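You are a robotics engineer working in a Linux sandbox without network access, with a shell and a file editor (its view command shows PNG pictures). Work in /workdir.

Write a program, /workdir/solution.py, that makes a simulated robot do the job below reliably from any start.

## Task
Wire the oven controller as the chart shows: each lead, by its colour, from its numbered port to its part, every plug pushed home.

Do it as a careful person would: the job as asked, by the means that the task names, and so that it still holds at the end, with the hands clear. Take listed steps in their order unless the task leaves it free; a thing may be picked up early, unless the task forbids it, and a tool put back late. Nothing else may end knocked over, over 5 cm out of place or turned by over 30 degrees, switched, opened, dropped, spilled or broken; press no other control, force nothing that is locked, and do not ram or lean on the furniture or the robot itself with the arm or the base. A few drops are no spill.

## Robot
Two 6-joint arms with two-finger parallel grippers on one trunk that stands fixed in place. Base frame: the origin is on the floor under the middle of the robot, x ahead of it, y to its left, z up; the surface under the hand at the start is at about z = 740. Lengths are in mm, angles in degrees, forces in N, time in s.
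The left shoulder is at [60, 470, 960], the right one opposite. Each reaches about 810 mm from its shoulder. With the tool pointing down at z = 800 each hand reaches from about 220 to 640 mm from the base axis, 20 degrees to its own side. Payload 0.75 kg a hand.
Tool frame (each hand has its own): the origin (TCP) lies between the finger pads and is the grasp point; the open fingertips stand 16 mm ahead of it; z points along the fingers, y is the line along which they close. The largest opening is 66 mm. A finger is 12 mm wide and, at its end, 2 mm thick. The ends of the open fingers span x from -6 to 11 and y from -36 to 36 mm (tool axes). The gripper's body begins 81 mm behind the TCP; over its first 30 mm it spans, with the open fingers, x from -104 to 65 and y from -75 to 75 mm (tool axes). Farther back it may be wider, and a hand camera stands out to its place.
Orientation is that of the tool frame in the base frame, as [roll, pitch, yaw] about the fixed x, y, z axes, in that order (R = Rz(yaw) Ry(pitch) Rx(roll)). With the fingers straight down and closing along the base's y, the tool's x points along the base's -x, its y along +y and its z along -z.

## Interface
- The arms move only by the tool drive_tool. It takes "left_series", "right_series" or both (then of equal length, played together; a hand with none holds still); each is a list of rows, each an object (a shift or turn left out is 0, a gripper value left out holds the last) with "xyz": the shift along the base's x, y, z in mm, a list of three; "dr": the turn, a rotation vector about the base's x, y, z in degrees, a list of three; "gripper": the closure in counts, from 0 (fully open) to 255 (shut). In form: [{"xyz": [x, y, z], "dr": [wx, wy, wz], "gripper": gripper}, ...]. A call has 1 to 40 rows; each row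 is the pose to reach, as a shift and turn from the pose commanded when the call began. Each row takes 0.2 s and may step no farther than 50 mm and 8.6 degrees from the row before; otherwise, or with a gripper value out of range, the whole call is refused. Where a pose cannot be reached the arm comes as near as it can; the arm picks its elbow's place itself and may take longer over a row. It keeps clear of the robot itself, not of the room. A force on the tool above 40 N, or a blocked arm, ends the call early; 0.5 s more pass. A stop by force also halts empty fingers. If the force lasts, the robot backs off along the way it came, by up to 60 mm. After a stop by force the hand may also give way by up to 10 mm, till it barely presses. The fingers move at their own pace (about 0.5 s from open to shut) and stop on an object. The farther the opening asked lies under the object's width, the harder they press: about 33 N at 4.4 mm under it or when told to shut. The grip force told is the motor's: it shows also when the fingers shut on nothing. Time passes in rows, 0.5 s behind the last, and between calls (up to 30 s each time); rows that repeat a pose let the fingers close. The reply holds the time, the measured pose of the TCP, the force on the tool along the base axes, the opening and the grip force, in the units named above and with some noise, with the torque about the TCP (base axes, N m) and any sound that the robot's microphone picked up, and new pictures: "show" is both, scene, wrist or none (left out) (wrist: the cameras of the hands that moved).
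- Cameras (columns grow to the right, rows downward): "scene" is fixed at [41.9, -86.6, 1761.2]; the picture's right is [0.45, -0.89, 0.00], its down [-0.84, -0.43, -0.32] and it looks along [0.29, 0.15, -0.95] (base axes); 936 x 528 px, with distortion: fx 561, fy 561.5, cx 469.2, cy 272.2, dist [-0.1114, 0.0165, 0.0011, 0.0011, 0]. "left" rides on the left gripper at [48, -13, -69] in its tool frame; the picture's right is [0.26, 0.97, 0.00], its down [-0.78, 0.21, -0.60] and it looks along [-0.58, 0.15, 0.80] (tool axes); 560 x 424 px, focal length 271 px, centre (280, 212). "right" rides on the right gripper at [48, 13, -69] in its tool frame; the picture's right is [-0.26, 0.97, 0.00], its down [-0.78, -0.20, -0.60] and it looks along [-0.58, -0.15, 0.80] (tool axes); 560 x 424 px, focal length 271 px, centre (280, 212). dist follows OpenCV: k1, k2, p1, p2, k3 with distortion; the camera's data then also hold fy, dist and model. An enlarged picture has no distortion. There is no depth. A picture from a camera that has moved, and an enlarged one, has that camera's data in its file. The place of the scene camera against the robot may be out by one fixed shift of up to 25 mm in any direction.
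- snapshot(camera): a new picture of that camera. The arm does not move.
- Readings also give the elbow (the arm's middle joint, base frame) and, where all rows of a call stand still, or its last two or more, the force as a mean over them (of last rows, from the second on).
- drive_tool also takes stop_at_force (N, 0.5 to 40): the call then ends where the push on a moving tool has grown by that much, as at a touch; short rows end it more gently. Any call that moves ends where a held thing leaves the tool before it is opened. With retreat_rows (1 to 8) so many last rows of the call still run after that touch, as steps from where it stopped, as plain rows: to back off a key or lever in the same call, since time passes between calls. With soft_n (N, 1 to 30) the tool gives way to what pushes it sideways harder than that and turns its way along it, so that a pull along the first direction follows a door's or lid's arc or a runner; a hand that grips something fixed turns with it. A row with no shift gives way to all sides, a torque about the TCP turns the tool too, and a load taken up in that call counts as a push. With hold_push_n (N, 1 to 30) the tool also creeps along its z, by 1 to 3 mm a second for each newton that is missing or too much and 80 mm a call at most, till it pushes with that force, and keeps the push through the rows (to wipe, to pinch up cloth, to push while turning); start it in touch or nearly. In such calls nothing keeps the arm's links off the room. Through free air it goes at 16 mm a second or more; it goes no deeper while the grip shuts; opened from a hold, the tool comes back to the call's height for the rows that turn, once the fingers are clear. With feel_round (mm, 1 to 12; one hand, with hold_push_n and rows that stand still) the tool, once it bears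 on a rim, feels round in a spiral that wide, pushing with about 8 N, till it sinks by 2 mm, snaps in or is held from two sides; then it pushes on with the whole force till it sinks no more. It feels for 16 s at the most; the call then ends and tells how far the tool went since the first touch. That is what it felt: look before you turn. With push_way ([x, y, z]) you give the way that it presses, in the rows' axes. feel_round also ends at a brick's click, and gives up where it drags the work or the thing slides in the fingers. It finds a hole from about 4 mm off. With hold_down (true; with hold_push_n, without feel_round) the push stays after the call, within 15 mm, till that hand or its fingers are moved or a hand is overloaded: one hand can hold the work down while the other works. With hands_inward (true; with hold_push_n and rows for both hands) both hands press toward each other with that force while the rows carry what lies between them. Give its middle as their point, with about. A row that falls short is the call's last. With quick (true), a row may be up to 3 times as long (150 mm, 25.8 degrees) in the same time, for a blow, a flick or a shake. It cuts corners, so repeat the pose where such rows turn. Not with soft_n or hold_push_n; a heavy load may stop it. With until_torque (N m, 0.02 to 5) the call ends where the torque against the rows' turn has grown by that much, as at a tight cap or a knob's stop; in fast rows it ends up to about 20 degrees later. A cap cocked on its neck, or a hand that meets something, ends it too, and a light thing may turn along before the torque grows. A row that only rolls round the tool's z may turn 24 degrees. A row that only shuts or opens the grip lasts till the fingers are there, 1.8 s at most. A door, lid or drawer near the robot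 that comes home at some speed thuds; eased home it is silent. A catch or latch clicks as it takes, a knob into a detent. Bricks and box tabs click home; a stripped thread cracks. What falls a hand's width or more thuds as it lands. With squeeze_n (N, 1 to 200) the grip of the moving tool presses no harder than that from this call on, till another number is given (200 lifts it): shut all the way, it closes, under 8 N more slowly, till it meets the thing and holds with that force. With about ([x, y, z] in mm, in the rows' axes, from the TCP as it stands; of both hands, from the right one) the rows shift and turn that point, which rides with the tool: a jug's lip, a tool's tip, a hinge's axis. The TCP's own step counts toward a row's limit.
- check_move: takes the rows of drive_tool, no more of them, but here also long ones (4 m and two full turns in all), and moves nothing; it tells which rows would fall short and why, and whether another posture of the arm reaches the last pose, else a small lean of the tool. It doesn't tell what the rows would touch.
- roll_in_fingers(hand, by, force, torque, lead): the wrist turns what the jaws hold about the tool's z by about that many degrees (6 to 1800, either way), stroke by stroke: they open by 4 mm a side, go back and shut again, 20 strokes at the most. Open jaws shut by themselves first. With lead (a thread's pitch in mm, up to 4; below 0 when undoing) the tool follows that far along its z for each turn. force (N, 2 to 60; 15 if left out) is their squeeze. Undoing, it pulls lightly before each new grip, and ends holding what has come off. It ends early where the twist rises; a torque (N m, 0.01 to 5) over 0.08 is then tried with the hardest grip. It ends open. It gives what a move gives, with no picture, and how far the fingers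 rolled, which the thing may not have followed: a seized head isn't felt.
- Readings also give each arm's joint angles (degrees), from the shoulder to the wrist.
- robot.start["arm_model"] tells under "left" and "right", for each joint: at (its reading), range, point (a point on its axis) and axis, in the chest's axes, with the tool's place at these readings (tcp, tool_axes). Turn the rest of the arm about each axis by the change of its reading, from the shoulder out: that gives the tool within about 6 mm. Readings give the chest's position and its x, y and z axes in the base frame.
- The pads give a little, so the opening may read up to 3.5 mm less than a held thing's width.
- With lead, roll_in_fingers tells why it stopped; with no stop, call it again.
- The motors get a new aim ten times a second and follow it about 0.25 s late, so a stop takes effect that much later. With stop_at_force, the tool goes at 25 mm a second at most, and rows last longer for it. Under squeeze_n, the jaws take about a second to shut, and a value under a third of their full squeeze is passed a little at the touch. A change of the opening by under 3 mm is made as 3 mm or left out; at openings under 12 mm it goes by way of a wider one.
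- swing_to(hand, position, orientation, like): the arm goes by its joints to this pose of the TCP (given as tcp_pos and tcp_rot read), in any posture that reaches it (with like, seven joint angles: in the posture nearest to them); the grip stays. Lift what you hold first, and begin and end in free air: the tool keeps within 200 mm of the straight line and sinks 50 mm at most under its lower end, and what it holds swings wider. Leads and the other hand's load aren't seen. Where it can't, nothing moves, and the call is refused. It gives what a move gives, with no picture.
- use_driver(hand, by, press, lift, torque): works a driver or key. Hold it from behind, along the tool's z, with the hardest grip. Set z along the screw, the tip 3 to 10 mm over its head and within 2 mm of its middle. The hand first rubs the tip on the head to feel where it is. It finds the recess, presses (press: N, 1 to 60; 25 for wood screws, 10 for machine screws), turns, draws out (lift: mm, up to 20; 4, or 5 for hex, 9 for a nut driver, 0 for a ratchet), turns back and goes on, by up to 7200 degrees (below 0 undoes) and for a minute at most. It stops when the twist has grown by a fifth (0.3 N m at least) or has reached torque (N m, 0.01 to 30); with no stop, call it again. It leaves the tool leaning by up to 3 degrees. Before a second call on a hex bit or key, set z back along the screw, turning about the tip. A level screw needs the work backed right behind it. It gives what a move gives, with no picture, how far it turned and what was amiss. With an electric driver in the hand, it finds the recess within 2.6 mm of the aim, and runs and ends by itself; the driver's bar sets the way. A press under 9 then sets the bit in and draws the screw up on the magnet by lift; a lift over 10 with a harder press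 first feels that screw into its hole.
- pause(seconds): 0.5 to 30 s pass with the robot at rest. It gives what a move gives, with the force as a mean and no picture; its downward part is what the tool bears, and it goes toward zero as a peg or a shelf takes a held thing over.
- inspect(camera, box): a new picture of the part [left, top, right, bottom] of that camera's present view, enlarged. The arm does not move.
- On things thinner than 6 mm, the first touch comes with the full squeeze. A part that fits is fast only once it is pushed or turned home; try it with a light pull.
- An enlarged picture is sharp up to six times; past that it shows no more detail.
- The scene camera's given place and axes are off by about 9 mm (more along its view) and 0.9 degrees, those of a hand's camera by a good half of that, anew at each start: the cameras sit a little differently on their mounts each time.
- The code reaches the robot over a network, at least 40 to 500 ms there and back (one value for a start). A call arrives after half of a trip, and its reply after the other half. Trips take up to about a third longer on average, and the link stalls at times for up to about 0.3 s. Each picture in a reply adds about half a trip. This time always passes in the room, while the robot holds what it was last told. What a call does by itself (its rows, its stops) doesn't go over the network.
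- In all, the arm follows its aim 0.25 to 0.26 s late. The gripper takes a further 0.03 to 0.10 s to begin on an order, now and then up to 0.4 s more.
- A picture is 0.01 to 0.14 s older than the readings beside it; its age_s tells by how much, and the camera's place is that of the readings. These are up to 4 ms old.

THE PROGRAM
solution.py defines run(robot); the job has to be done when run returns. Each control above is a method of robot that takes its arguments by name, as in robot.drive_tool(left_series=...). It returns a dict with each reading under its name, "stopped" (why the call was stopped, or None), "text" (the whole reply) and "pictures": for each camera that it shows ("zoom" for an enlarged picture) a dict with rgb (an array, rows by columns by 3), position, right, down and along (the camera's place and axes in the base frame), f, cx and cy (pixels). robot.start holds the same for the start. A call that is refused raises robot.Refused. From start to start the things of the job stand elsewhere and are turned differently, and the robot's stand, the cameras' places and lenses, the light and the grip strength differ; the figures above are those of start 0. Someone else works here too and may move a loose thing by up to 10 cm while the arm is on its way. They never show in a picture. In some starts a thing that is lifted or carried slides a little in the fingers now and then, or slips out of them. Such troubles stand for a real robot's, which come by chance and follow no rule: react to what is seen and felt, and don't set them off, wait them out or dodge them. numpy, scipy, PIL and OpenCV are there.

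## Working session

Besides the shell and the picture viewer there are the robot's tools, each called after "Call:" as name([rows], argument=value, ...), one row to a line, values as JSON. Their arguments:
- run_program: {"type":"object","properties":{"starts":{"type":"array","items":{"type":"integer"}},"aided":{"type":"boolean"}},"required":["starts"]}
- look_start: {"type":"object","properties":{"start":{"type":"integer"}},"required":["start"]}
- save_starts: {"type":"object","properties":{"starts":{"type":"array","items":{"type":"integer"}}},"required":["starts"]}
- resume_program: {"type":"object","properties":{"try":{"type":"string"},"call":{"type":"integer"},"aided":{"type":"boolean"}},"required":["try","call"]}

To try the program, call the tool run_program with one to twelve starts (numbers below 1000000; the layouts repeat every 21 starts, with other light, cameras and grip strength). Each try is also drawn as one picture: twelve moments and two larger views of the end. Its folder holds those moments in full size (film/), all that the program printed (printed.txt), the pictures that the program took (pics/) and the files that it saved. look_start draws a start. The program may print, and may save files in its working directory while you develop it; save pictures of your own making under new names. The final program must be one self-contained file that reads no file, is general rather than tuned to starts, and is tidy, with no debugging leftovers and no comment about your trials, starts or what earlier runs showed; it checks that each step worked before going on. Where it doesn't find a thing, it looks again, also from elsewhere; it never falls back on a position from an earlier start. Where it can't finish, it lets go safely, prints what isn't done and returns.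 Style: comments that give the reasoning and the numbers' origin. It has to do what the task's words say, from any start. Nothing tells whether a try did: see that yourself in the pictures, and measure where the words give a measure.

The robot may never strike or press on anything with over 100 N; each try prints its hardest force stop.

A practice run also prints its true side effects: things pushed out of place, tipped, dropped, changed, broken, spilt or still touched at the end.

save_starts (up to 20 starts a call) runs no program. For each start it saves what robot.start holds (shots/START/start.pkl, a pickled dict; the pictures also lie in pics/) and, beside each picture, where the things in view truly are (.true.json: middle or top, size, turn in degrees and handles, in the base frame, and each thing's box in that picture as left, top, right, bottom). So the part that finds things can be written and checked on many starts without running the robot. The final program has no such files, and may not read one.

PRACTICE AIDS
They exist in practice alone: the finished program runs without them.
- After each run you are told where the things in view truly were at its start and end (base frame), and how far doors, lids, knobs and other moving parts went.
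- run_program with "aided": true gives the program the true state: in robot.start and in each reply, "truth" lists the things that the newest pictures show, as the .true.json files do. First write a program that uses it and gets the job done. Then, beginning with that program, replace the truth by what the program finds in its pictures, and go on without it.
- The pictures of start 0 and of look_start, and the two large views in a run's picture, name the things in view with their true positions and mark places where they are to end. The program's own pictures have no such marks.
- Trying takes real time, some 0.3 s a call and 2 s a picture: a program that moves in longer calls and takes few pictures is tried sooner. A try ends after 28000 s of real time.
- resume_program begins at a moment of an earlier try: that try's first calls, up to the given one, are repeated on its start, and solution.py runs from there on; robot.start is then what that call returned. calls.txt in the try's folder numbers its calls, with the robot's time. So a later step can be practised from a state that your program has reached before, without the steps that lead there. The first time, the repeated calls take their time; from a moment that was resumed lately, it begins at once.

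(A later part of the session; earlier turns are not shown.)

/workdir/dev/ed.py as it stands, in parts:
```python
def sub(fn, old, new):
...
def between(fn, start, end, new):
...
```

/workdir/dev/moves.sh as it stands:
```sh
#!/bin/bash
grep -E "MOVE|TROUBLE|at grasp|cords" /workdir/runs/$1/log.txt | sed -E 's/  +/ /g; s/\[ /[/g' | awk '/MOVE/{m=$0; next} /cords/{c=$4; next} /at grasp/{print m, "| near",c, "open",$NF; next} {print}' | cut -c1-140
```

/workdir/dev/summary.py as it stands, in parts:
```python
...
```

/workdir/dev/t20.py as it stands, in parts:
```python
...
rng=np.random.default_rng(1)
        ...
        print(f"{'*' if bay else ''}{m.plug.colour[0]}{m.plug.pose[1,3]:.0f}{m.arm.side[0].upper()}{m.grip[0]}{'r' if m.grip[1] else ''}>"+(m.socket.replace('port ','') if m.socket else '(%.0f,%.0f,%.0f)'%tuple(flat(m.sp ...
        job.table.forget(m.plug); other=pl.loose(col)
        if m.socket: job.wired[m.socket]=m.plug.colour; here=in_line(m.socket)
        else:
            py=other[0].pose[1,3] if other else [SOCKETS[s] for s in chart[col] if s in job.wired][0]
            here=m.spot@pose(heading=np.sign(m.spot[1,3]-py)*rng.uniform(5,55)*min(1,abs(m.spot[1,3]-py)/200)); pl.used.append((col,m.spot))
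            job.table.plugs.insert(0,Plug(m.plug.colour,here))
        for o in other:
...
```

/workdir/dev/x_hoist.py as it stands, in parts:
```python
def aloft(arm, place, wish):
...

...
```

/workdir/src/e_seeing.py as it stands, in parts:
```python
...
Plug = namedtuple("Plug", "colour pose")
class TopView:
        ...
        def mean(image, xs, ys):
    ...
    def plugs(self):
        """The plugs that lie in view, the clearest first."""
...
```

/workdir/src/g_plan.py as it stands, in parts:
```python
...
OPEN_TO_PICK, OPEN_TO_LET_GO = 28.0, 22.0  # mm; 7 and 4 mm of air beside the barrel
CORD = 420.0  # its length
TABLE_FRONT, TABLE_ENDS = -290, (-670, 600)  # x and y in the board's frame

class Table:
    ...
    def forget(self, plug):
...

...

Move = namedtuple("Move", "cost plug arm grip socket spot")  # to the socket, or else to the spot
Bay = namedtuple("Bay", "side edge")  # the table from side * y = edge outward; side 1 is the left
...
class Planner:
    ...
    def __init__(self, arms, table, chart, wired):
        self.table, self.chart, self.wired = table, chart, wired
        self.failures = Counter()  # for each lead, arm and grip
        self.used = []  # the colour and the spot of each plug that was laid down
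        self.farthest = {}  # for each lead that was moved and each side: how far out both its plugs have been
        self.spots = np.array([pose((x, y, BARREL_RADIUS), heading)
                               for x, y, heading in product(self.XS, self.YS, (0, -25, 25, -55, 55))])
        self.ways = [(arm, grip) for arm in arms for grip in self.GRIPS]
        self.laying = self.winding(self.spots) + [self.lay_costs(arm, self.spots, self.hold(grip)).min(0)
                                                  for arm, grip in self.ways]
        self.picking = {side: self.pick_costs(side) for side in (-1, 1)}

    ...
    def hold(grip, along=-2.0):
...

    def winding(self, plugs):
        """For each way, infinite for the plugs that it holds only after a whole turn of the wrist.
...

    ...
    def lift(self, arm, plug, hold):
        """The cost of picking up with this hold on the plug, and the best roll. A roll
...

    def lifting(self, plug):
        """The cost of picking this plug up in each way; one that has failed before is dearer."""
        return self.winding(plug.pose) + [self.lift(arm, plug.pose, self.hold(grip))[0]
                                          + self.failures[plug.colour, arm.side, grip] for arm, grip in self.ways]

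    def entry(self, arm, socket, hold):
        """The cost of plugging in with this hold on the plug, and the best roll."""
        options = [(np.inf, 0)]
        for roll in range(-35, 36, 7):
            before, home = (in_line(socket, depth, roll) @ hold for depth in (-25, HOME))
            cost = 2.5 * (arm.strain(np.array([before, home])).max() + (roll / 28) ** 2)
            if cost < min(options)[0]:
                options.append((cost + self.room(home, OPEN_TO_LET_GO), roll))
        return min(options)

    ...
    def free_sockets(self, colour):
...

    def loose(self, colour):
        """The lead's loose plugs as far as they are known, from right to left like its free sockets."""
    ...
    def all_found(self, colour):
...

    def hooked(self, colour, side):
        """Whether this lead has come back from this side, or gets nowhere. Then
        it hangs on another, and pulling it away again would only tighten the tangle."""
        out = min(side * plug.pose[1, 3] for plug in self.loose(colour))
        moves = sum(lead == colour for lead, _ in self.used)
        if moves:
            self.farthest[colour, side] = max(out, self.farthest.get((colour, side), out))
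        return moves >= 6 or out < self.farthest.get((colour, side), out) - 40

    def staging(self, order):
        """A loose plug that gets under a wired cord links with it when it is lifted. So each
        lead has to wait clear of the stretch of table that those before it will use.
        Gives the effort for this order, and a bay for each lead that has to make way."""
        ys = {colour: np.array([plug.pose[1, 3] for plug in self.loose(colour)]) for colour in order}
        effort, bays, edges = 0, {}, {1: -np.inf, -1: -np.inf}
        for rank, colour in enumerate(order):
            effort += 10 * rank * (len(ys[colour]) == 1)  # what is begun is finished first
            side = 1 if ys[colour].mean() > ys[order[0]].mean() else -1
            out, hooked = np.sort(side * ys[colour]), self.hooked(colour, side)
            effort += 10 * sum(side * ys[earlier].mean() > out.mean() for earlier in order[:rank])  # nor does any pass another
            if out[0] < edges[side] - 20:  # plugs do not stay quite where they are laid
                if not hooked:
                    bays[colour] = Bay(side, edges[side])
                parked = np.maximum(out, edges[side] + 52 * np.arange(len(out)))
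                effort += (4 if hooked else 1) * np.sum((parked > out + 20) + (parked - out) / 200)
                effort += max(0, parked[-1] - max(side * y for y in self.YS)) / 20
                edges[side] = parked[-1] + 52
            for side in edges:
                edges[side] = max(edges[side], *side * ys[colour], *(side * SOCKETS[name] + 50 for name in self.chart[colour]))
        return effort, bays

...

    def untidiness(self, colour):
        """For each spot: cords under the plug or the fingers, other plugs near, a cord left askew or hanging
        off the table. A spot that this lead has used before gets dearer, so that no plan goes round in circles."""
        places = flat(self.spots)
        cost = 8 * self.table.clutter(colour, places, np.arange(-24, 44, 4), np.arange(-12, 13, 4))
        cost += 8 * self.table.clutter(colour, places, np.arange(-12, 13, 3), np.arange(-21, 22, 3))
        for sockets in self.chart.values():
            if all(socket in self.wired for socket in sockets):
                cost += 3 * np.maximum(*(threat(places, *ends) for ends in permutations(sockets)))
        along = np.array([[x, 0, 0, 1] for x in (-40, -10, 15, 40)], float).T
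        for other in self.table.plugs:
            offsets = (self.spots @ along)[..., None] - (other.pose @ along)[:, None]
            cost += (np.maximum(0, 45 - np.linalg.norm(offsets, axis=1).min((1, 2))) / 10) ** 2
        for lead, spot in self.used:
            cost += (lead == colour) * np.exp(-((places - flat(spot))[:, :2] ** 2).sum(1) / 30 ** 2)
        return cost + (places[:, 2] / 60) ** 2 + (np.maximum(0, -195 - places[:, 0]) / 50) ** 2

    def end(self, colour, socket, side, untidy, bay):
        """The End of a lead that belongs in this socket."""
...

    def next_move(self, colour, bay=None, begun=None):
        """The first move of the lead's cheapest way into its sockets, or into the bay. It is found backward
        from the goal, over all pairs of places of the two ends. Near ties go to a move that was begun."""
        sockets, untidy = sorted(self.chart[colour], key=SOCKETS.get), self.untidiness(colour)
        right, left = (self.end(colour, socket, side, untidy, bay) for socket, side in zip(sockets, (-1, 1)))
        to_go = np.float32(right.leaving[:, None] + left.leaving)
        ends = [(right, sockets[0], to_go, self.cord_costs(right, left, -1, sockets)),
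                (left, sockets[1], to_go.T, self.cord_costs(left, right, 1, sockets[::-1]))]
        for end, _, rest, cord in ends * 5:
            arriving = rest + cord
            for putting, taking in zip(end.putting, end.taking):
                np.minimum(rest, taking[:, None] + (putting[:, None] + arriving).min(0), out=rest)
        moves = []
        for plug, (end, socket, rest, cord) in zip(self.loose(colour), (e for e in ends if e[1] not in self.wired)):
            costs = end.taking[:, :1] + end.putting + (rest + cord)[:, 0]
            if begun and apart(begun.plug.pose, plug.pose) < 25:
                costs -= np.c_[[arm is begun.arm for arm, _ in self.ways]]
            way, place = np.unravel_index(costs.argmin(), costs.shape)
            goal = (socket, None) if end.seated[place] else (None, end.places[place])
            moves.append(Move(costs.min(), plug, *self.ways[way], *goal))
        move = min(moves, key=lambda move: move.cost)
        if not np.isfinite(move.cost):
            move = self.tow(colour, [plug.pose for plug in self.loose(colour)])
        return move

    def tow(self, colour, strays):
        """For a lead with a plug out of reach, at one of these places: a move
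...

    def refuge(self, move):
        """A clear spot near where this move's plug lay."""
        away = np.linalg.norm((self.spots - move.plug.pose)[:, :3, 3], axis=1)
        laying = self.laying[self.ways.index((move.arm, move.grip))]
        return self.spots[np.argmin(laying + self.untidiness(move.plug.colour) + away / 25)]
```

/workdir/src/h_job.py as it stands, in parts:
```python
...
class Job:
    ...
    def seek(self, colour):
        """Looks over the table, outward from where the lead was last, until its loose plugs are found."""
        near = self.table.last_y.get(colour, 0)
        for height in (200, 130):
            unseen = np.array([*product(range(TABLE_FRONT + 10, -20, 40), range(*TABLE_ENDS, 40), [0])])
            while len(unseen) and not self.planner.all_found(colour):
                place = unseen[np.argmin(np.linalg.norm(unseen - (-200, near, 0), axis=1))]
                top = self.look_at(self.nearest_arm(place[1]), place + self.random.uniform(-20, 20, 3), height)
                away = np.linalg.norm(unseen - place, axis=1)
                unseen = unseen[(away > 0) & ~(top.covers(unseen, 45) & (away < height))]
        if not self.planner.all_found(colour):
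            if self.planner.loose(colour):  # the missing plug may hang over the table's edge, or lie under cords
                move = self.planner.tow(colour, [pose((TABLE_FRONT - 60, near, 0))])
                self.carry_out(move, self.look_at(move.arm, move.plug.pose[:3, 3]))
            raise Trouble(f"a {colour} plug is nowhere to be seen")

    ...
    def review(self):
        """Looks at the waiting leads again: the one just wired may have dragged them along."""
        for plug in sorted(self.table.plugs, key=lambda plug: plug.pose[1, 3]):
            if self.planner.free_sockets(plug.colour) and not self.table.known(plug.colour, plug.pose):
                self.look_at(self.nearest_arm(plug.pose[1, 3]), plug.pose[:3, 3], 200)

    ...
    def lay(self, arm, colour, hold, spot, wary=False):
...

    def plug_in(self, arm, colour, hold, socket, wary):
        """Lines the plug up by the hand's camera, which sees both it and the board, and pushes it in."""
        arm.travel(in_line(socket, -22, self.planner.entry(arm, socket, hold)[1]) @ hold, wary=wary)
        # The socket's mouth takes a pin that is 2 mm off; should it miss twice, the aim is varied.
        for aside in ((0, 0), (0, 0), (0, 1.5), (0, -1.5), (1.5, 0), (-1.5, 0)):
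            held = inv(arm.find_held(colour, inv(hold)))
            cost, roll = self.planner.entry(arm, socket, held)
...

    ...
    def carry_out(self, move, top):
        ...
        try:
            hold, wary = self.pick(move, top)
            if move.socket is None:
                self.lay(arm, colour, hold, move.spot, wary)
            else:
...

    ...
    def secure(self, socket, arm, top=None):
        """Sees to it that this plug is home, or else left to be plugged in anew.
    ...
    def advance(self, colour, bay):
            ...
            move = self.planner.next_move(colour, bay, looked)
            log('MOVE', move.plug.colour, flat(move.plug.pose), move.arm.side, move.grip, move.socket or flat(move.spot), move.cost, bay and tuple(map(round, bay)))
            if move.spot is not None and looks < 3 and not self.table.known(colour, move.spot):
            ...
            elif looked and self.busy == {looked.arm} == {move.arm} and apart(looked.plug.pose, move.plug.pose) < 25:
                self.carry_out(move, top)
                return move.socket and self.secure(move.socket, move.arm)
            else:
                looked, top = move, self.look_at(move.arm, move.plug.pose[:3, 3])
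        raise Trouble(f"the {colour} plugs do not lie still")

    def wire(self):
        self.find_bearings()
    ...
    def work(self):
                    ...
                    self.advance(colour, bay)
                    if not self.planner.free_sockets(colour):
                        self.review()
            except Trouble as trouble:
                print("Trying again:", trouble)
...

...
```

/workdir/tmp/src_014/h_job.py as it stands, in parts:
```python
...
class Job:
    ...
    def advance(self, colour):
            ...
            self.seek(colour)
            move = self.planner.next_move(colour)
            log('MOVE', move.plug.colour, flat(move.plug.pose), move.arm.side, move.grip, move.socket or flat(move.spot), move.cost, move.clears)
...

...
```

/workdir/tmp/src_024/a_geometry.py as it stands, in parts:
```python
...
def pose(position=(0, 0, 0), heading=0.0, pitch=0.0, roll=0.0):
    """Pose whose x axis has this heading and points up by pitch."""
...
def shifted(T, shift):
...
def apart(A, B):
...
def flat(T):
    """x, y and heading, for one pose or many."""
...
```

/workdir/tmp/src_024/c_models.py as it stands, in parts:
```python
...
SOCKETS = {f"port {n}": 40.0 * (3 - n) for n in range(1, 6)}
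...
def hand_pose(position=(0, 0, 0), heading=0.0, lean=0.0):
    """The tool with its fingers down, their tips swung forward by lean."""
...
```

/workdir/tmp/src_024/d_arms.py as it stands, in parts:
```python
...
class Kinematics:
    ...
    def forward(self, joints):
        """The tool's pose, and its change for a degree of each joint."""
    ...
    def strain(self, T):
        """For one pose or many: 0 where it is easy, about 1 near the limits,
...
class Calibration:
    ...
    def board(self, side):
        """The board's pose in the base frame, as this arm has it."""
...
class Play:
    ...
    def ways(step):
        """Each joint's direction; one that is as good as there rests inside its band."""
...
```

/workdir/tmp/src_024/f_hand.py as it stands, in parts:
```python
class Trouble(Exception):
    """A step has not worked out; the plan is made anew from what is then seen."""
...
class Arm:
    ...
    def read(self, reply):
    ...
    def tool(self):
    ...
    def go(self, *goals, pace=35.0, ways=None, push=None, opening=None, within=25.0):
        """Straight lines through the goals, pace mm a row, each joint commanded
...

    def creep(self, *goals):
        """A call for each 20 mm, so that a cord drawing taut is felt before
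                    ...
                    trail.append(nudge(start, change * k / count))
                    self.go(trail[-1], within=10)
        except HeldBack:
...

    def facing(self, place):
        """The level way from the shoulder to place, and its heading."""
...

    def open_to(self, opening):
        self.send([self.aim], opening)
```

```bash
cd /workdir; rm -rf tmp/src_prehoist; cp -r src tmp/src_prehoist; grep -n "SOCKETS\s*=" -A3 src/c_models.py; grep -n "PIN_TIP\|SLEEVE_END\|HOME" src/c_models.py | head; cat > tmp/e1.py <<'EOF'
exec(open('/workdir/dev/ed.py').read())
# ---- hand
sub('f_hand', '''    def creep(self, *goals):''', '''    def creep(self, *goals, within=10.0):''')
sub('f_hand', '''self.go(trail[-1], within=10)''', '''self.go(trail[-1], within=within)''')
sub('f_hand', '''    def open_to(self, opening):''', '''    def aloft(self, x, y, z, lean):
        """A pose high over the table that faces outward and leans about so far, as the arm's reach allows."""
        place, leans = np.array([x, y, z], float), np.arange(0, 91, 10)
        poses = np.array([hand_pose(place, self.facing(place)[1], each) for each in leans])
        return poses[np.argmin(self.strain(poses) + ((leans - lean) / 40) ** 2)]

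    def open_to(self, opening):''')
# ---- plan
sub('g_plan', '''CORD = 420.0  # its length
''', '')
sub('g_plan', '''Move = namedtuple("Move", "cost plug arm grip socket spot")  # to the socket, or else to the spot''',
'''# A move goes to the socket, or else to the spot. One that hoists the whole lead has a landing, the y for its other plug.
Move = namedtuple("Move", "cost plug arm grip socket spot landing", defaults=[None])''')
sub('g_plan', '''        self.farthest = {}  # for each lead that was moved and each side: how far out both its plugs have been
''', '''        self.hoists = Counter()  # for each lead
        self.farthest = {}  # for each lead and side: how far out both its plugs have been since its last hoist
''')
between('g_plan', '''    def lifting(self, plug):''', '''    def entry(''', '''    def lifting(self, plug, begun=None):
        """The cost of picking this plug up in each way. One that has failed before is
        dearer; near ties go to the arm that has begun to move this plug."""
        ready = begun.arm if begun and apart(begun.plug.pose, plug.pose) < 25 else None
        return self.winding(plug.pose) + [self.lift(arm, plug.pose, self.hold(grip))[0] - (arm is ready)
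                                          + self.failures[plug.colour, arm.side, grip] for arm, grip in self.ways]

''')
between('g_plan', '''    def hooked(self, colour, side):''', '''    def staging(''', '''    def hooked(self, colour, side):
        """Whether this lead has come back from this side since it was hoisted. Then
        it hangs on another, and pulling it away again would only tighten the tangle."""
        out = min(side * plug.pose[1, 3] for plug in self.loose(colour))
        key = colour, side, self.hoists[colour]
        self.farthest[key] = max(out, self.farthest.get(key, out))
        return out < self.farthest[key] - 40

    def stuck(self, colour, side):
        """Whether it is no use trying any longer to get this lead out to this side."""
        moves = sum(lead == colour for lead, _ in self.used)
        return self.hooked(colour, side) and self.hoists[colour] >= 3 or moves >= 9

''')
sub('g_plan', '''out, hooked = np.sort(side * ys[colour]), self.hooked(colour, side)''', '''out, stuck = np.sort(side * ys[colour]), self.stuck(colour, side)''')
sub('g_plan', '''                if not hooked:''', '''                if not stuck:''')
sub('g_plan', '''(4 if hooked else 1)''', '''(4 if stuck else 1)''')
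sub('g_plan', '''    def untidiness(self, colour):''', '''    def untidiness(self, colour, hoisted=False):''')
sub('g_plan', '''        for other in self.table.plugs:
            offsets''', '''        for other in (plug for plug in self.table.plugs if not (hoisted and plug.colour == colour)):
            offsets''')
sub('g_plan', '''    def next_move(self, colour, bay=None, begun=None):
        """The first move of the lead's cheapest way into its sockets, or into the bay. It is found backward
        from the goal, over all pairs of places of the two ends. Near ties go to a move that was begun."""''',
'''    def walk(self, colour, bay, begun):
        """The first move of the lead's cheapest way into its sockets, or into the bay, plug by
        plug. It is found backward from the goal, over all pairs of places of the two ends."""''')
sub('g_plan', '''            costs = end.taking[:, :1] + end.putting + (rest + cord)[:, 0]
            if begun and apart(begun.plug.pose, plug.pose) < 25:
                costs -= np.c_[[arm is begun.arm for arm, _ in self.ways]]
''', '''            costs = self.lifting(plug, begun)[:, None] + end.putting + (rest + cord)[:, 0]
''')
between('g_plan', '''        move = min(moves, key=lambda move: move.cost)
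        if not np.isfinite''', '''    def refuge(''', '''        return min(moves, key=lambda move: move.cost)

    def hoist(self, colour, bay, begun):
        """The best move that lifts the whole lead by one plug and lays it out anew in the front row of
        spots, in the bay or towards its sockets. The plugs come to lie 120 mm apart, the far one within 35 mm of its aim."""
        x, ys, heading = flat(self.spots).T
        row = (x == max(self.XS)) & (heading == 0)
        ys = ys[row]
        if bay:
            off = np.maximum((bay.side * ys - bay.edge) / 100, (bay.edge - bay.side * ys) / 20)
        else:
            off = np.abs(ys - np.mean([SOCKETS[socket] for socket in self.chart[colour]])) / 200
        untidy, scatter = self.untidiness(colour, True)[row], np.exp(-((ys[:, None] - ys) / 35) ** 2)
        # Past the last spot, where the table ends, is worse than on top of another plug.
        landing = off + 12 + scatter @ (np.minimum(untidy, 8) - 12) / scatter.sum(1).max()
        laying = (self.laying[:, row] + untidy + off)[..., None] + landing + ((np.abs(ys[:, None] - ys) - 120) / 15) ** 2
        moves = []
        for plug in self.loose(colour):
            # Held back to front, the cord would hang down ahead of the hand, over the board.
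            lifting = np.where([grip[1] for _, grip in self.ways], np.inf, self.lifting(plug, begun))
            costs = lifting[:, None, None] + laying + np.abs(ys - plug.pose[1, 3]) / 300
            way, held, far = np.unravel_index(costs.argmin(), costs.shape)
            moves.append(Move(costs.min(), plug, *self.ways[way], None, self.spots[row][held], ys[far]))
        return min(moves, key=lambda move: move.cost)

    def next_move(self, colour, bay=None, begun=None):
        """The leads lie through one another, so each is hoisted first, and again if it gets hooked.
        A hoist also fetches a plug that is out of reach or out of sight."""
        plans = [self.walk] * self.all_found(colour) + [self.hoist] * (len(self.free_sockets(colour)) == 2)
        if not self.hoists[colour] or bay and self.hooked(colour, bay.side):
            plans.reverse()
        for plan in plans:
            move = plan(colour, bay, begun)
            if np.isfinite(move.cost):
                return move
        for plug in self.loose(colour):
            self.table.forget(plug)  # it may have been seen wrongly
        raise Trouble(f"no hand can get at the {colour} plugs")

''')
# ---- job
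sub('h_job', '''move = self.planner.tow(colour, [pose((TABLE_FRONT - 60, near, 0))])''', '''move = self.planner.next_move(colour)''')
sub('h_job', '''    def plug_in(self, arm, colour, hold, socket, wary):''', '''    def hoist(self, move, hold):
        """Lifts the plug until the whole lead hangs free, which draws it out of the others and takes
        any twist out of it. The other plug is then set down, and the cord is paid out in a loop."""
        arm, colour, y = move.arm, move.plug.colour, move.plug.pose[1, 3]
        self.planner.hoists[colour] += 1
        for plug in self.planner.loose(colour):
            self.table.forget(plug)
        # The lead is 490 mm long from the fingers on. The more the hand leans, the straighter it hangs.
        rise = [arm.aloft(-130, y, z, lean) for z, lean in ((220, 20), (380, 45), (550, 70))]
        arm.creep(shifted(arm.tool(), 80 * Z), *rise, within=20)
        arm.go(arm.aloft(-90, move.landing, 560, 70), pace=15)
        self.robot.pause(seconds=3)  # for the swing to die down
        # The stiff cord hangs 50 mm behind the fingers. Drawing back lays the plug over to point forward.
        for x, part, z, lean in ((-55, 0, 490, 65), (-170, 0, 410, 50), (-250, 0.3, 280, 25), (-220, 1, 130, 10)):
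            arm.go(arm.aloft(x, move.landing + part * (move.spot[1, 3] - move.landing), z, lean), pace=15)
        self.lay(arm, colour, hold, move.spot)
        self.table.last_y[colour] = move.landing

    def plug_in(self, arm, colour, hold, socket, wary):''')
sub('h_job', '''            if move.socket is None:
                self.lay''', '''            if move.landing is not None:
                self.hoist(move, hold)
            elif move.socket is None:
                self.lay''')
sub('h_job', '''move.cost, bay and tuple(map(round, bay)))''', '''move.cost, bay and tuple(map(round, bay)), '' if move.landing is None else f'HOIST {move.landing}')''')
sub('h_job', '''                self.carry_out(move, top)
                return move.socket and self.secure(move.socket, move.arm)
''', '''                self.carry_out(move, top)
                if move.socket:
                    self.secure(move.socket, move.arm)
                if move.landing is not None or not self.planner.free_sockets(colour):
                    self.review()
                return
''')
sub('h_job', '''                    if not self.planner.free_sockets(colour):
                        self.review()
''', '')
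sub('h_job', '''the one just wired may have dragged them along''', '''the one just hoisted or wired may have dragged them along''')
EOF
python3 tmp/e1.py; ./build.sh
cat > tmp/e2.py <<'EOF'
s=open('/workdir/dev/t20.py').read()
s=s.replace("""        job.table.forget(m.plug); other=pl.loose(col)
""","""        job.table.forget(m.plug); other=pl.loose(col)
        if m.landing is not None:
            st=max(m.arm.strain(m.arm.aloft(*a)) for a in ((-130,m.plug.pose[1,3],550,70),(-130,m.plug.pose[1,3],220,20),(-90,m.landing,560,70),(-55,m.landing,490,65),(-170,m.landing,410,50),(-250,m.landing,280,25),(-220,m.spot[1,3],130,10)))
            print('H%.0f[%.1f]'%(m.landing,st),end=' '); pl.hoists[col]+=1
            job.table.forget(other[0]); job.table.plugs.insert(0,Plug(col,pose((-105+rng.uniform(-35,35),m.landing+rng.uniform(-35,35),7),rng.uniform(-30,30)))); other=pl.loose(col)
""")
open('/workdir/dev/t20.py','w').write(s)
EOF
python3 tmp/e2.py; time python3 dev/t20.py 0 1 2 5 7 8
```

```text
21:SOCKETS = {f"port {n}": 40.0 * (3 - n) for n in range(1, 6)}
22-SOCKETS.update({name: BOXES[name][0] for name in PARTS})
23-CORNERS = np.array([[[0, y - w / 2, PLATE_TOP], [depth, y + w / 2, top]]
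24-                    for y, w, depth, top, _, _ in BOXES.values()])
106:PIN_RADIUS, PIN_TIP = 3.1, 43.5
107:SLEEVE_END, SLEEVE_RADII = -24.0, (3.0, 3.85)
108:HOME = PIN_TIP - BARREL_HALF  # the tip's depth when the barrel meets the face
122:def in_line(socket, depth=HOME, roll=0.0):
124:    return pose((depth - PIN_TIP, SOCKETS[socket], SOCKET_Z), roll=roll)
167:    sides(BARREL_HALF, PIN_TIP, PIN_RADIUS, PIN_RADIUS, 12, (0, 0, 0))  # bright metal may be lighter or darker
168:    rim(PIN_TIP, PIN_RADIUS, 1, 9, (0, 0, 0))
169:    sides(SLEEVE_END, -BARREL_HALF, *SLEEVE_RADII, 6, LIGHTER)
177:    joints = [SLEEVE_END, -BARREL_HALF, BARREL_HALF, PIN_TIP + 0.1]
273:    solids += [[[SLEEVE_END - BARREL_HALF, SOCKETS[name] - BARREL_RADIUS, SOCKET_Z - BARREL_RADIUS],
0 board [493.  15.]: | *g-335R0>(-112,-564,0) H-444[0.0] *g-412R0>(-112,-468,0) | *r256L0>(-112,468,0) H348[0.0] | *w147L0>(-112,324,0) H204[0.0] | *y-222R8>(-112,-372,0) H-252[0.0] | b-98R25>(-112,-180,0) H-60[0.0] b-81L30>1 b-180R25>GAS | y-266R15>(-132,-36,-25) y-372R0>(-112,-108,0) y-36L30>SONDA y-108R30>4 | w222L0>(-232,12,-25) w324L0>(-152,84,25) w12R15r>(-112,-252,0) w84R30>5 w-252R20>ALARME | g-468R0>(-112,-228,0) g-564R0>(-212,-300,0) g-228R0>(-232,-12,0) g-300R0r>(-152,-60,0) g-12L0>(-132,252,0) g-60L30>2 g252L25>FONTE | r371L0>(-112,132,0) r468L0>(-112,228,0) r132L15>(-212,-60,-25) r228L30>3 r-60R20>FAISCA 29 moves 8 s
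1 board [541. 121.]: | *g-408R8>(-112,-612,0) H-492[0.0] *g-463R0>(-112,-564,-25) | *y-237R8>(-112,-492,0) H-372[0.0] *y-362R0>(-112,-444,-25) | *w27L8>(-112,156,0) H36[0.1] *w37L8>(-232,132,25) | b-69L30>(-112,60,0) H-60[0.1] b-47R30>GAS b60L25>1 | w132L30>(-212,-156,0) w156L30>5 w-156R20>ALARME | r218L8>(-112,12,0) H132[0.0] r12L20>(-232,-156,0) r103L30>3 r-156R20>FAISCA | y-444R8>(-232,-156,55) y-492R0>(-232,-252,-25) y-156L15r>(-232,12,0) y-252L30>4 y12L20>SONDA | g-564R0>(-192,-372,0) g-612R0>(-172,-420,25) g-372R8>(-232,-108,0) g-420R0>(-212,-180,0) g-108L15r>(-112,108,0) g-180L30>2 g108L20>FONTE 28 moves 8 s
2 board [544.  22.]: | *g-394R0>(-112,-612,0) H-492[0.0] *g-471R0>(-112,-564,0) | *y-213R8>(-112,-516,0) H-396[0.0] *y-401R8>(-112,-468,0) | *w124L0>(-112,228,0) H108[0.0] | b-49R30>(-112,-156,0) H-36[0.5] b-17L30>1 b-156R25>GAS | w131L30>(-112,-108,0) w228L30>(-112,-60,0) w-108R20>ALARME w-60R30>5 | r290L30>(-112,12,0) H132[0.0] r12L30>(-232,-84,0) r123L30>3 r-84R20>FAISCA | y-468R0>(-212,-252,0) y-516R0>(-192,-324,-25) y-252R8>(-232,-12,-25) y-324R30>4 y-12L25>SONDA | g-564R0>(-212,-300,0) g-612R0>(-192,-372,-25) g-300R0>(-232,-36,25) g-372R0>(-232,-132,-25) g-36L15r>(-112,132,0) g-132L30>2 g132L20>FONTE 28 moves 9 s
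5 board [495.  24.]: | *g-311R0>(-112,-612,0) H-492[0.0] *g-497R0>(-112,-564,-25) | *y-219R0>(-112,-516,0) H-396[0.0] *y-393R0>(-112,-444,-25) | b-94R25>(-112,-180,0) H-60[0.1] b-90L30>1 b-180R25>GAS | w114L25>(-112,12,0) H-108[1.3] w12R30>5 w-134R20>ALARME | r227L20>(-112,12,0) H132[0.0] r12L15>(-212,-84,-25) r129L30>3 r-84R20>FAISCA | y-444R0>(-212,-252,0) y-516R0>(-192,-324,-25) y-252R8>(-212,12,25) y-324R30>4 y12L20>SONDA | g-564R0>(-212,-300,0) g-612R0>(-192,-348,0) g-300R0>(-232,-36,0) g-348R0>(-212,-108,-25) g-36L0>(-112,132,0) g-108L20>2 g132L25>FONTE 26 moves 8 s
7 board [486.  18.]: | *g-356R8>(-112,-612,0) H-492[0.0] *g-459R0>(-112,-564,-25) | *y-230R8>(-112,-516,0) H-396[0.0] *y-367R0>(-112,-444,0) | *w147L0>(-112,372,0) H492[0.0] | b5L15>(-112,60,0) H-60[0.7] b-74R25>GAS b60L25>1 | r252L25>(-112,12,0) H-108[1.3] r-75R20>FAISCA r12L30>3 | y-444R0>(-212,-252,0) y-516R0>(-152,-324,-25) y-252R0>(-212,12,25) y-324R30>4 y12L20>SONDA | g-564R0>(-192,-300,0) g-612R0>(-132,-348,0) g-300R0r>(-212,-36,0) g-348R0>(-112,-108,-25) g-36L8>(-132,228,0) g-108L30>2 g228L25>FONTE | w372L0>(-112,132,-25) w472L0>(-112,228,25) w132L30>(-112,-108,0) w228L20>(-192,-36,0) w-108R0>(-172,-324,0) w-36R20>5 w-324R20>ALARME 30 moves 10 s
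8 board [538.  22.]: | *g-322R20>(-112,-612,0) H-492[0.0] *g-461R0>(-112,-564,-25) | *y-219R8>(-112,-516,0) H-396[0.0] *y-386R0>(-112,-444,0) | *w74L20>(-112,204,0) H84[0.0] *w84L8>(-112,156,0) | b-50R30>(-112,-156,0) H-36[0.5] b-56L25>1 b-156R25>GAS | w156L30>(-212,-132,-25) w204L30>(-112,-12,0) w-12R30>5 w-132R20>ALARME | r254L0>(-112,132,0) H252[0.0] r132L15>(-232,-36,0) r276L30>3 r-36R20>FAISCA | y-444R0>(-212,-252,0) y-516R0>(-192,-324,-25) y-252R8>(-232,-12,-25) y-324R30>4 y-12L25>SONDA | g-564R0>(-212,-300,0) g-612R0>(-192,-372,-25) g-300R0>(-232,-36,25) g-372R0>(-232,-108,0) g-36L15r>(-112,132,0) g-108L30>2 g132L20>FONTE 29 moves 8 s
rss MB 231.6875
real	0m52.031s
user	0m50.317s
sys	0m0.792s
```

Call:
run_program(starts=[81,42,47,58], aided=true)

```text
start 81: the program ran to its end; ended at 1521 s after 1101 calls; force stops 2, the hardest at 40 N; side effects: none; picture: runs/027_start81/film.png
truly, at the start (base frame, mm): red lead middle [314.0, 343.0, 743.0]; red plug middle [427.0, 408.0, 747.0], turned -71.0 degrees; red plug middle [443.0, 359.0, 747.0], turned -71.0 degrees; white lead middle [359.0, 185.0, 743.0]; white plug middle [467.0, 262.0, 747.0], turned -66.0 degrees; white plug middle [488.0, 215.0, 747.0], turned -66.0 degrees; blue lead middle [350.0, 15.0, 744.0]; blue plug middle [425.0, 111.0, 747.0], turned -54.0 degrees; blue plug middle [486.0, 65.0, 747.0], turned -61.0 degrees; yellow lead middle [337.0, -17.0, 743.0]; yellow plug middle [464.0, -56.0, 747.0], turned -119.0 degrees; yellow plug middle [439.0, -102.0, 747.0], turned -118.0 degrees; green lead middle [298.0, -261.0, 743.0]; green plug middle [427.0, -279.0, 747.0], turned -109.0 degrees; green plug middle [410.0, -328.0, 747.0], turned -109.0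 degrees
truly, at the end (base frame, mm): red lead middle [433.0, -78.0, 756.0]; red plug middle [541.0, 70.0, 780.0], turned -90.0 degrees; red plug middle [541.0, -230.0, 780.0], turned -90.0 degrees; white lead middle [449.0, -176.0, 770.0]; white plug middle [541.0, -325.0, 780.0], turned -90.0 degrees; white plug middle [541.0, -10.0, 780.0], turned -90.0 degrees; blue lead middle [428.0, 13.0, 755.0]; blue plug middle [541.0, 150.0, 780.0], turned -90.0 degrees; blue plug middle [541.0, -125.0, 780.0], turned -90.0 degrees; yellow lead middle [419.0, 161.0, 758.0]; yellow plug middle [539.0, 255.0, 780.0], turned -90.0 degrees; yellow plug middle [541.0, 30.0, 780.0], turned -90.0 degrees; green lead middle [425.0, 243.0, 759.0]; green plug middle [541.0, 380.0, 780.0], turned -90.0 degrees; green plug middle [541.0, 110.0, 780.0], turned -90.0 degrees
Trying again: the left hand was held back
All ten plugs are home.

start 42: the program ran to its end; ended at 1471 s after 1098 calls; force stops 3, the hardest at 46 N; side effects: none; picture: runs/027_start42/film.png
truly, at the start (base frame, mm): red lead middle [321.0, 249.0, 744.0]; red plug middle [454.0, 271.0, 747.0], turned -90.0 degrees; red plug middle [443.0, 219.0, 747.0], turned -91.0 degrees; white lead middle [277.0, 137.0, 744.0]; white plug middle [406.0, 162.0, 747.0], turned -88.0 degrees; white plug middle [407.0, 108.0, 747.0], turned -93.0 degrees; blue lead middle [330.0, -5.0, 743.0]; blue plug middle [455.0, -54.0, 747.0], turned -118.0 degrees; blue plug middle [423.0, -89.0, 747.0], turned -123.0 degrees; yellow lead middle [301.0, -227.0, 743.0]; yellow plug middle [413.0, -156.0, 747.0], turned -69.0 degrees; yellow plug middle [432.0, -204.0, 747.0], turned -69.0 degrees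; green lead middle [283.0, -357.0, 743.0]; green plug middle [382.0, -271.0, 747.0], turned -60.0 degrees; green plug middle [407.0, -316.0, 747.0], turned -60.0 degrees
truly, at the end (base frame, mm): red lead middle [382.0, -128.0, 759.0]; red plug middle [491.0, 20.0, 780.0], turned -90.0 degrees; red plug middle [491.0, -280.0, 780.0], turned -90.0 degrees; white lead middle [384.0, -217.0, 756.0]; white plug middle [491.0, -60.0, 780.0], turned -90.0 degrees; white plug middle [491.0, -375.0, 780.0], turned -90.0 degrees; blue lead middle [378.0, -37.0, 755.0]; blue plug middle [491.0, 100.0, 780.0], turned -90.0 degrees; blue plug middle [491.0, -175.0, 780.0], turned -90.0 degrees; yellow lead middle [367.0, 99.0, 756.0]; yellow plug middle [491.0, 205.0, 780.0], turned -90.0 degrees; yellow plug middle [491.0, -20.0, 780.0], turned -90.0 degrees; green lead middle [375.0, 193.0, 758.0]; green plug middle [491.0, 330.0, 780.0], turned -90.0 degrees; green plug middle [491.0, 60.0, 780.0], turned -90.0 degrees
Trying again: the right hand was held back
Trying again: the right hand was held back
All ten plugs are home.

start 47: the program ran to its end; ended at 1556 s after 1206 calls; force stops 0; side effects: none; picture: runs/027_start47/film.png
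truly, at the start (base frame, mm): red lead middle [310.0, 274.0, 744.0]; red plug middle [438.0, 301.0, 747.0], turned -89.0 degrees; red plug middle [439.0, 249.0, 747.0], turned -91.0 degrees; white lead middle [328.0, 194.0, 743.0]; white plug middle [460.0, 184.0, 747.0], turned -105.0 degrees; white plug middle [446.0, 134.0, 747.0], turned -105.0 degrees; blue lead middle [320.0, -49.0, 743.0]; blue plug middle [447.0, -20.0, 747.0], turned -89.0 degrees; blue plug middle [448.0, -72.0, 747.0], turned -89.0 degrees; yellow lead middle [265.0, -182.0, 743.0]; yellow plug middle [394.0, -146.0, 747.0], turned -87.0 degrees; yellow plug middle [396.0, -197.0, 747.0], turned -85.0 degrees; green lead middle [305.0, -227.0, 744.0]; green plug middle [433.0, -247.0, 747.0], turned -107.0 degrees; green plug middle [419.0, -293.0, 747.0], turned -114.0 degrees; wiring chart middle [750.0, 68.0, 873.0], turned -102.0 degrees
truly, at the end (base frame, mm): red lead middle [383.0, -127.0, 756.0]; red plug middle [491.0, 20.0, 780.0], turned -90.0 degrees; red plug middle [491.0, -280.0, 780.0], turned -90.0 degrees; white lead middle [401.0, -214.0, 771.0]; white plug middle [491.0, -375.0, 780.0], turned -90.0 degrees; white plug middle [491.0, -60.0, 780.0], turned -90.0 degrees; blue lead middle [394.0, -48.0, 771.0]; blue plug middle [491.0, -175.0, 780.0], turned -90.0 degrees; blue plug middle [491.0, 100.0, 780.0], turned -90.0 degrees; yellow lead middle [403.0, 80.0, 764.0]; yellow plug middle [491.0, -20.0, 780.0], turned -90.0 degrees; yellow plug middle [491.0, 205.0, 780.0], turned -90.0 degrees; green lead middle [377.0, 191.0, 756.0]; green plug middle [491.0, 330.0, 780.0], turned -90.0 degrees
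Trying again: the left hand was held back
All ten plugs are home.

start 58: the program ran to its end; ended at 1637 s after 1113 calls; force stops 0; side effects: none; picture: runs/027_start58/film.png
truly, at the start (base frame, mm): red lead middle [346.0, 442.0, 743.0]; red plug middle [470.0, 483.0, 747.0], turned -83.0 degrees; red plug middle [476.0, 432.0, 747.0], turned -83.0 degrees; white lead middle [321.0, 182.0, 744.0]; white plug middle [450.0, 218.0, 747.0], turned -82.0 degrees; white plug middle [451.0, 165.0, 747.0], turned -87.0 degrees; blue lead middle [325.0, 134.0, 744.0]; blue plug middle [454.0, 97.0, 747.0], turned -114.0 degrees; blue plug middle [425.0, 61.0, 747.0], turned -113.0 degrees; yellow lead middle [395.0, -104.0, 743.0]; yellow plug middle [488.0, -9.0, 747.0], turned -56.0 degrees; yellow plug middle [516.0, -52.0, 747.0], turned -55.0 degrees; green lead middle [362.0, -327.0, 743.0]; green plug middle [471.0, -256.0, 747.0], turned -69.0 degrees; green plug middle [490.0, -304.0, 747.0], turned -69.0 degrees
truly, at the end (base frame, mm): red lead middle [432.0, -25.0, 758.0]; red plug middle [541.0, 120.0, 780.0], turned -90.0 degrees; red plug middle [541.0, -180.0, 780.0], turned -90.0 degrees; white lead middle [434.0, -117.0, 755.0]; white plug middle [541.0, 40.0, 780.0], turned -90.0 degrees; white plug middle [541.0, -275.0, 780.0], turned -90.0 degrees; blue lead middle [444.0, 47.0, 763.0]; blue plug middle [541.0, -75.0, 780.0], turned 90.0 degrees; blue plug middle [541.0, 200.0, 780.0], turned -90.0 degrees; yellow lead middle [417.0, 192.0, 756.0]; yellow plug middle [541.0, 305.0, 780.0], turned -90.0 degrees; yellow plug middle [541.0, 80.0, 780.0], turned -90.0 degrees; green lead middle [425.0,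 293.0, 761.0]; green plug middle [541.0, 160.0, 780.0], turned 90.0 degrees; green plug middle [541.0, 430.0, 780.0], turned 90.0 degrees
All ten plugs are home.
```

```bash
cd /workdir; python3 dev/summary.py 027; cat dev/seats.py; python3 dev/seats.py 027; for r in 81 42; do echo == $r; dev/moves.sh 027_start$r; done
```

```text
L0  027_start42    ok   moves 29 troubles 2 
L5  027_start47    ok   moves 30 troubles 1 
L16 027_start58    ok   moves 31 troubles 0 
L18 027_start81    ok   moves 27 troubles 1 
import re,glob,sys,collections
first=[];allv=[]
for run in sorted(glob.glob('runs/02[0-9]_*')+glob.glob('runs/01[56]_*')):
    if '021' in run: continue
    if len(sys.argv)>1 and sys.argv[1] not in run: continue
    snap=None; hist=collections.defaultdict(list)
    for l in open(run+'/log.txt'):
        if 'swing' in l: snap=False
        if 'PUSH' in l and 'snap' in l: snap=True
        m=re.search(r'seat (.*) (\S+)$',l)
        if m and m[2]!='None':
            hist[m[1]].append(('' if snap is None else 'S' if snap else 'n')+m[2]); snap=None
    for k,h in hist.items():
        allv.append(h)
        if any(x[0]=='n' for x in h) or max(float(x.lstrip('Sn')) for x in h)>1.3: print(run[5:],k,*h)
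import numpy as np
v=np.array([float(x.lstrip('S')) for h in allv for x in h if not any(y[0]=='n' for y in h)]); print(len(allv),len(v),np.percentile(v,[0,1,10,50,90,99,100]))
027_start42 port 5 n12.03 S-0.41 -0.11
027_start42 port 4 5.04 n0.1
027_start81 port 3 n10.43 S-0.05 0.26
027_start81 SONDA n1.42 S1.01 1.32
40 72 [-0.98   -0.7244 -0.42   -0.13    0.127   0.429   0.5   ]
== 81
[20 29s] MOVE green [-142.86 -394.63 -19.11] right (0, 0) [-112. -612. 0.] 2.8 (-1, 549) HOIST -492.0 | near False open 12.6
[81 117s] MOVE green [-131.53 -517.1 12.48] right (0, 0) [-112. -564. 0.] 2.43 (-1, 549)  | near False open 12.6
[98 139s] MOVE yellow [-114.47 -167. -27.64] right (8, 0) [-112. -516. 0.] 3.04 (-1, 445) HOIST -396.0 | near False open 12.6
[159 229s] MOVE blue [-68.08 -43.46 54.11] right (30, 0) [-112. -156. 0.] 0.08 None HOIST -36.0 | near False open 12.2
[220 316s] MOVE blue [-131.45 -95.77 32.23] left (25, 0) port 1 5.99 None  | near False open 12.2
[260 370s] MOVE blue [-106.28 -145.32 -58.75] right (25, 0) GAS 2.87 None  | near False open 12.6
[309 436s] MOVE white [-65.28 140.86 23.97] left (30, 0) [-112. -108. 0.] 2.43 None HOIST -228.0 | near False open 12.6
[374 520s] TROUBLE the left hand was held back
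[378 525s] MOVE white [-179.23 89.75 33.33] left (25, 0) [-212. -132. 0.] 10.5 None  | near True open 12.6
[418 576s] MOVE white [-91.94 119.25 42.75] left (25, 0) port 5 10.25 None  | near False open 12.6
[457 630s] MOVE white [-207.77 -118.01 -97.66] right (20, 0) ALARME 2.6 None  | near False open 12.2
[501 692s] MOVE red [-109.92 285.75 18.06] left (0, 0) [-112. 132. 0.] 2.6 None HOIST 252.0 | near False open 12.2
[558 773s] MOVE red [-110.43 133.76 -0.8 ] left (8, 0) [-232. -60. 25.] 8.57 None  | near False open 12.6
[575 801s] MOVE red [-158.83 188.73 37.76] left (30, 0) port 3 5.18 None  | near False open 12.6
[628 872s] MOVE red [-238.1 -59.47 -72.37] right (20, 0) FAISCA 3.51 None  | near False open 12.6
[672 934s] MOVE yellow [-135.13 -434.71 17.61] right (0, 0) [-212. -204. 0.] 19.7 None  | near False open 12.6
[688 959s] MOVE yellow [-122.22 -497.38 -45.53] right (0, 0) [-212. -300. 0.] 16.37 None  | near False open 12.6
[706 986s] MOVE yellow [-205.67 -219.72 25.73] right (0, 180) [-232. -12. -25.] 13.48 None  | near False open 12.6
[721 1015s] MOVE yellow [-212.45 -279.39 -58.39] right (25, 0) [-192. -60. 25.] 11.05 None  | near False open 12.6
[737 1046s] MOVE yellow [-226.63 -18.7 29.84] left (25, 0) SONDA 6.03 None  | near True open 12.6
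[816 1140s] MOVE yellow [-192.83 -60.43 24.98] left (30, 0) port 4 3.52 None  | near True open 12.2
[880 1221s] MOVE green [-111.71 -563.48 -0.38] right (0, 0) [-212. -324. 0.] 20.02 None  | near False open 12.6
[895 1245s] MOVE green [-119.08 -594.8 -44.88] right (0, 0) [-172. -396. 0.] 17.55 None  | near False open 12.6
[913 1271s] MOVE green [-207.53 -321.23 35.79] right (8, 0) [-232. -84. 0.] 14.86 None  | near False open 12.6
[928 1294s] MOVE green [-175.82 -375.68 -51.84] right (0, 0) [-212. -156. 0.] 11.86 None  | near False open 12.6
[946 1325s] MOVE green [-237.61 -88.17 32.09] left (15, -180) [-112. 132. 25.] 9.41 None  | near True open 12.6
[989 1381s] MOVE green [-200.83 -146.46 -65.96] left (30, 0) port 2 4.47 None  | near True open 12.2
[1050 1452s] MOVE green [-109.13 134.74 19.61] left (20, 0) FONTE 1.72 None  | near False open 12.6
== 42
[20 27s] MOVE green [-95.28 -340.96 29.21] right (0, 0) [-112. -564. 0.] 0.58 (-1, 445) HOIST -444.0 | near False open 12.4
[85 115s] MOVE red [-49.43 251.29 -0.5 ] left (0, 0) [-112. 468. 0.] 0.7 (1, 339) HOIST 348.0 | near True open 12.4
[152 204s] MOVE white [-80.09 193.6 -67.43] left (8, 0) [-112. 300. 0.] 2.46 (1, 235) HOIST 180.0 | near False open 12.4
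[218 291s] MOVE yellow [-71.37 -227.34 20.67] right (8, 0) [-112. -372. 0.] 0.46 (-1, 245) HOIST -252.0 | near True open 12.4
[286 381s] MOVE blue [-80.46 -104.09 -35.81] right (20, 0) [-112. -180. 0.] -0.16 None HOIST -60.0 | near False open 12.4
[347 471s] MOVE blue [-121.85 -120.7 28.24] right (20, 0) [-192. 36. 0.] 6.79 None  | near False open 12.4
[364 498s] MOVE blue [-186.89 34.97 34.76] left (25, 0) port 1 4.02 None  | near False open 12.4
[401 546s] MOVE blue [-107.87 -167.39 -59.66] right (25, 0) GAS 1.5 None  | near False open 12.4
[449 610s] MOVE yellow [-131.83 -301.88 25.77] right (0, 0) [-112. -60. -25.] 12.42 None  | near False open 12.4
[466 635s] MOVE yellow [-113.18 -348.19 -63.56] right (8, 0) [-112. -108. 25.] 9.16 None  | near False open 12.4
[482 663s] MOVE yellow [-110.33 -60.71 30.55] left (20, 0) SONDA 6.96 None  | near False open 12.6
[519 710s] MOVE yellow [-106.35 -95.89 -62.11] right (30, 0) port 4 2.78 None  | near False open 12.3
[556 758s] TROUBLE the right hand was held back
[557 762s] TROUBLE the right hand was held back
[562 770s] MOVE white [-126.18 236.78 -28.01] left (0, 0) [-232. -12. -25.] 14.93 None  | near False open 12.4
[578 792s] MOVE white [-111.73 287.13 41.17] left (0, 0) [-152. 84. 25.] 11.28 None  | near False open 12.4
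[596 822s] MOVE white [-239. -15.51 -44.34] right (15, 180) [-112. -228. 0.] 9.34 None  | near False open 12.6
[612 849s] MOVE white [-150.15 74.94 62.57] right (30, 0) port 5 4.86 None  | near False open 12.4
[663 911s] MOVE white [-112.97 -228.8 -35.97] right (20, 0) ALARME 1.84 None  | near False open 12.4
[711 970s] MOVE green [-130.99 -468.46 12.78] right (0, 0) [-112. -228. 0.] 20.23 None  | near False open 12.4
[729 997s] MOVE green [-110.42 -546.61 -70.32] right (0, 0) [-212. -300. 0.] 17.79 None  | near False open 12.4
[746 1023s] MOVE green [-119.66 -236.25 4.39] right (0, 0) [-232. -12. 0.] 14.44 None  | near False open 12.6
[761 1046s] MOVE green [-203.16 -290.83 -52.26] right (15, 0) [-132. -60. 0.] 11.37 None  | near False open 12.6
[778 1076s] MOVE green [-231.99 -15.82 36.77] left (15, -180) [-112. 252. 0.] 8.37 None  | near True open 12.6
[820 1129s] MOVE green [-130.42 -48.43 -57.44] left (25, 0) port 2 4.53 None  | near True open 12.6
[875 1188s] MOVE green [-101.99 248.11 47.42] left (25, 0) FONTE 1.67 None  | near False open 12.4
[917 1239s] MOVE red [-82.78 348.76 -19.17] left (0, 0) [-112. 132. -25.] 15.49 None  | near False open 12.4
[932 1259s] MOVE red [-105.03 456.68 55.89] left (0, 0) [-112. 228. 0.] 12.19 None  | near False open 12.6
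[949 1284s] MOVE red [-113.77 135.19 -42.27] left (15, 0) [-212. -60. -25.] 10.38 None  | near False open 12.6
[965 1306s] MOVE red [-109.82 218.44 29.35] left (30, 0) port 3 5.31 None  | near False open 12.4
[1004 1356s] MOVE red [-208.72 -63.76 -62.35] right (20, 0) FAISCA 1.72 None  | near True open 12.4
```

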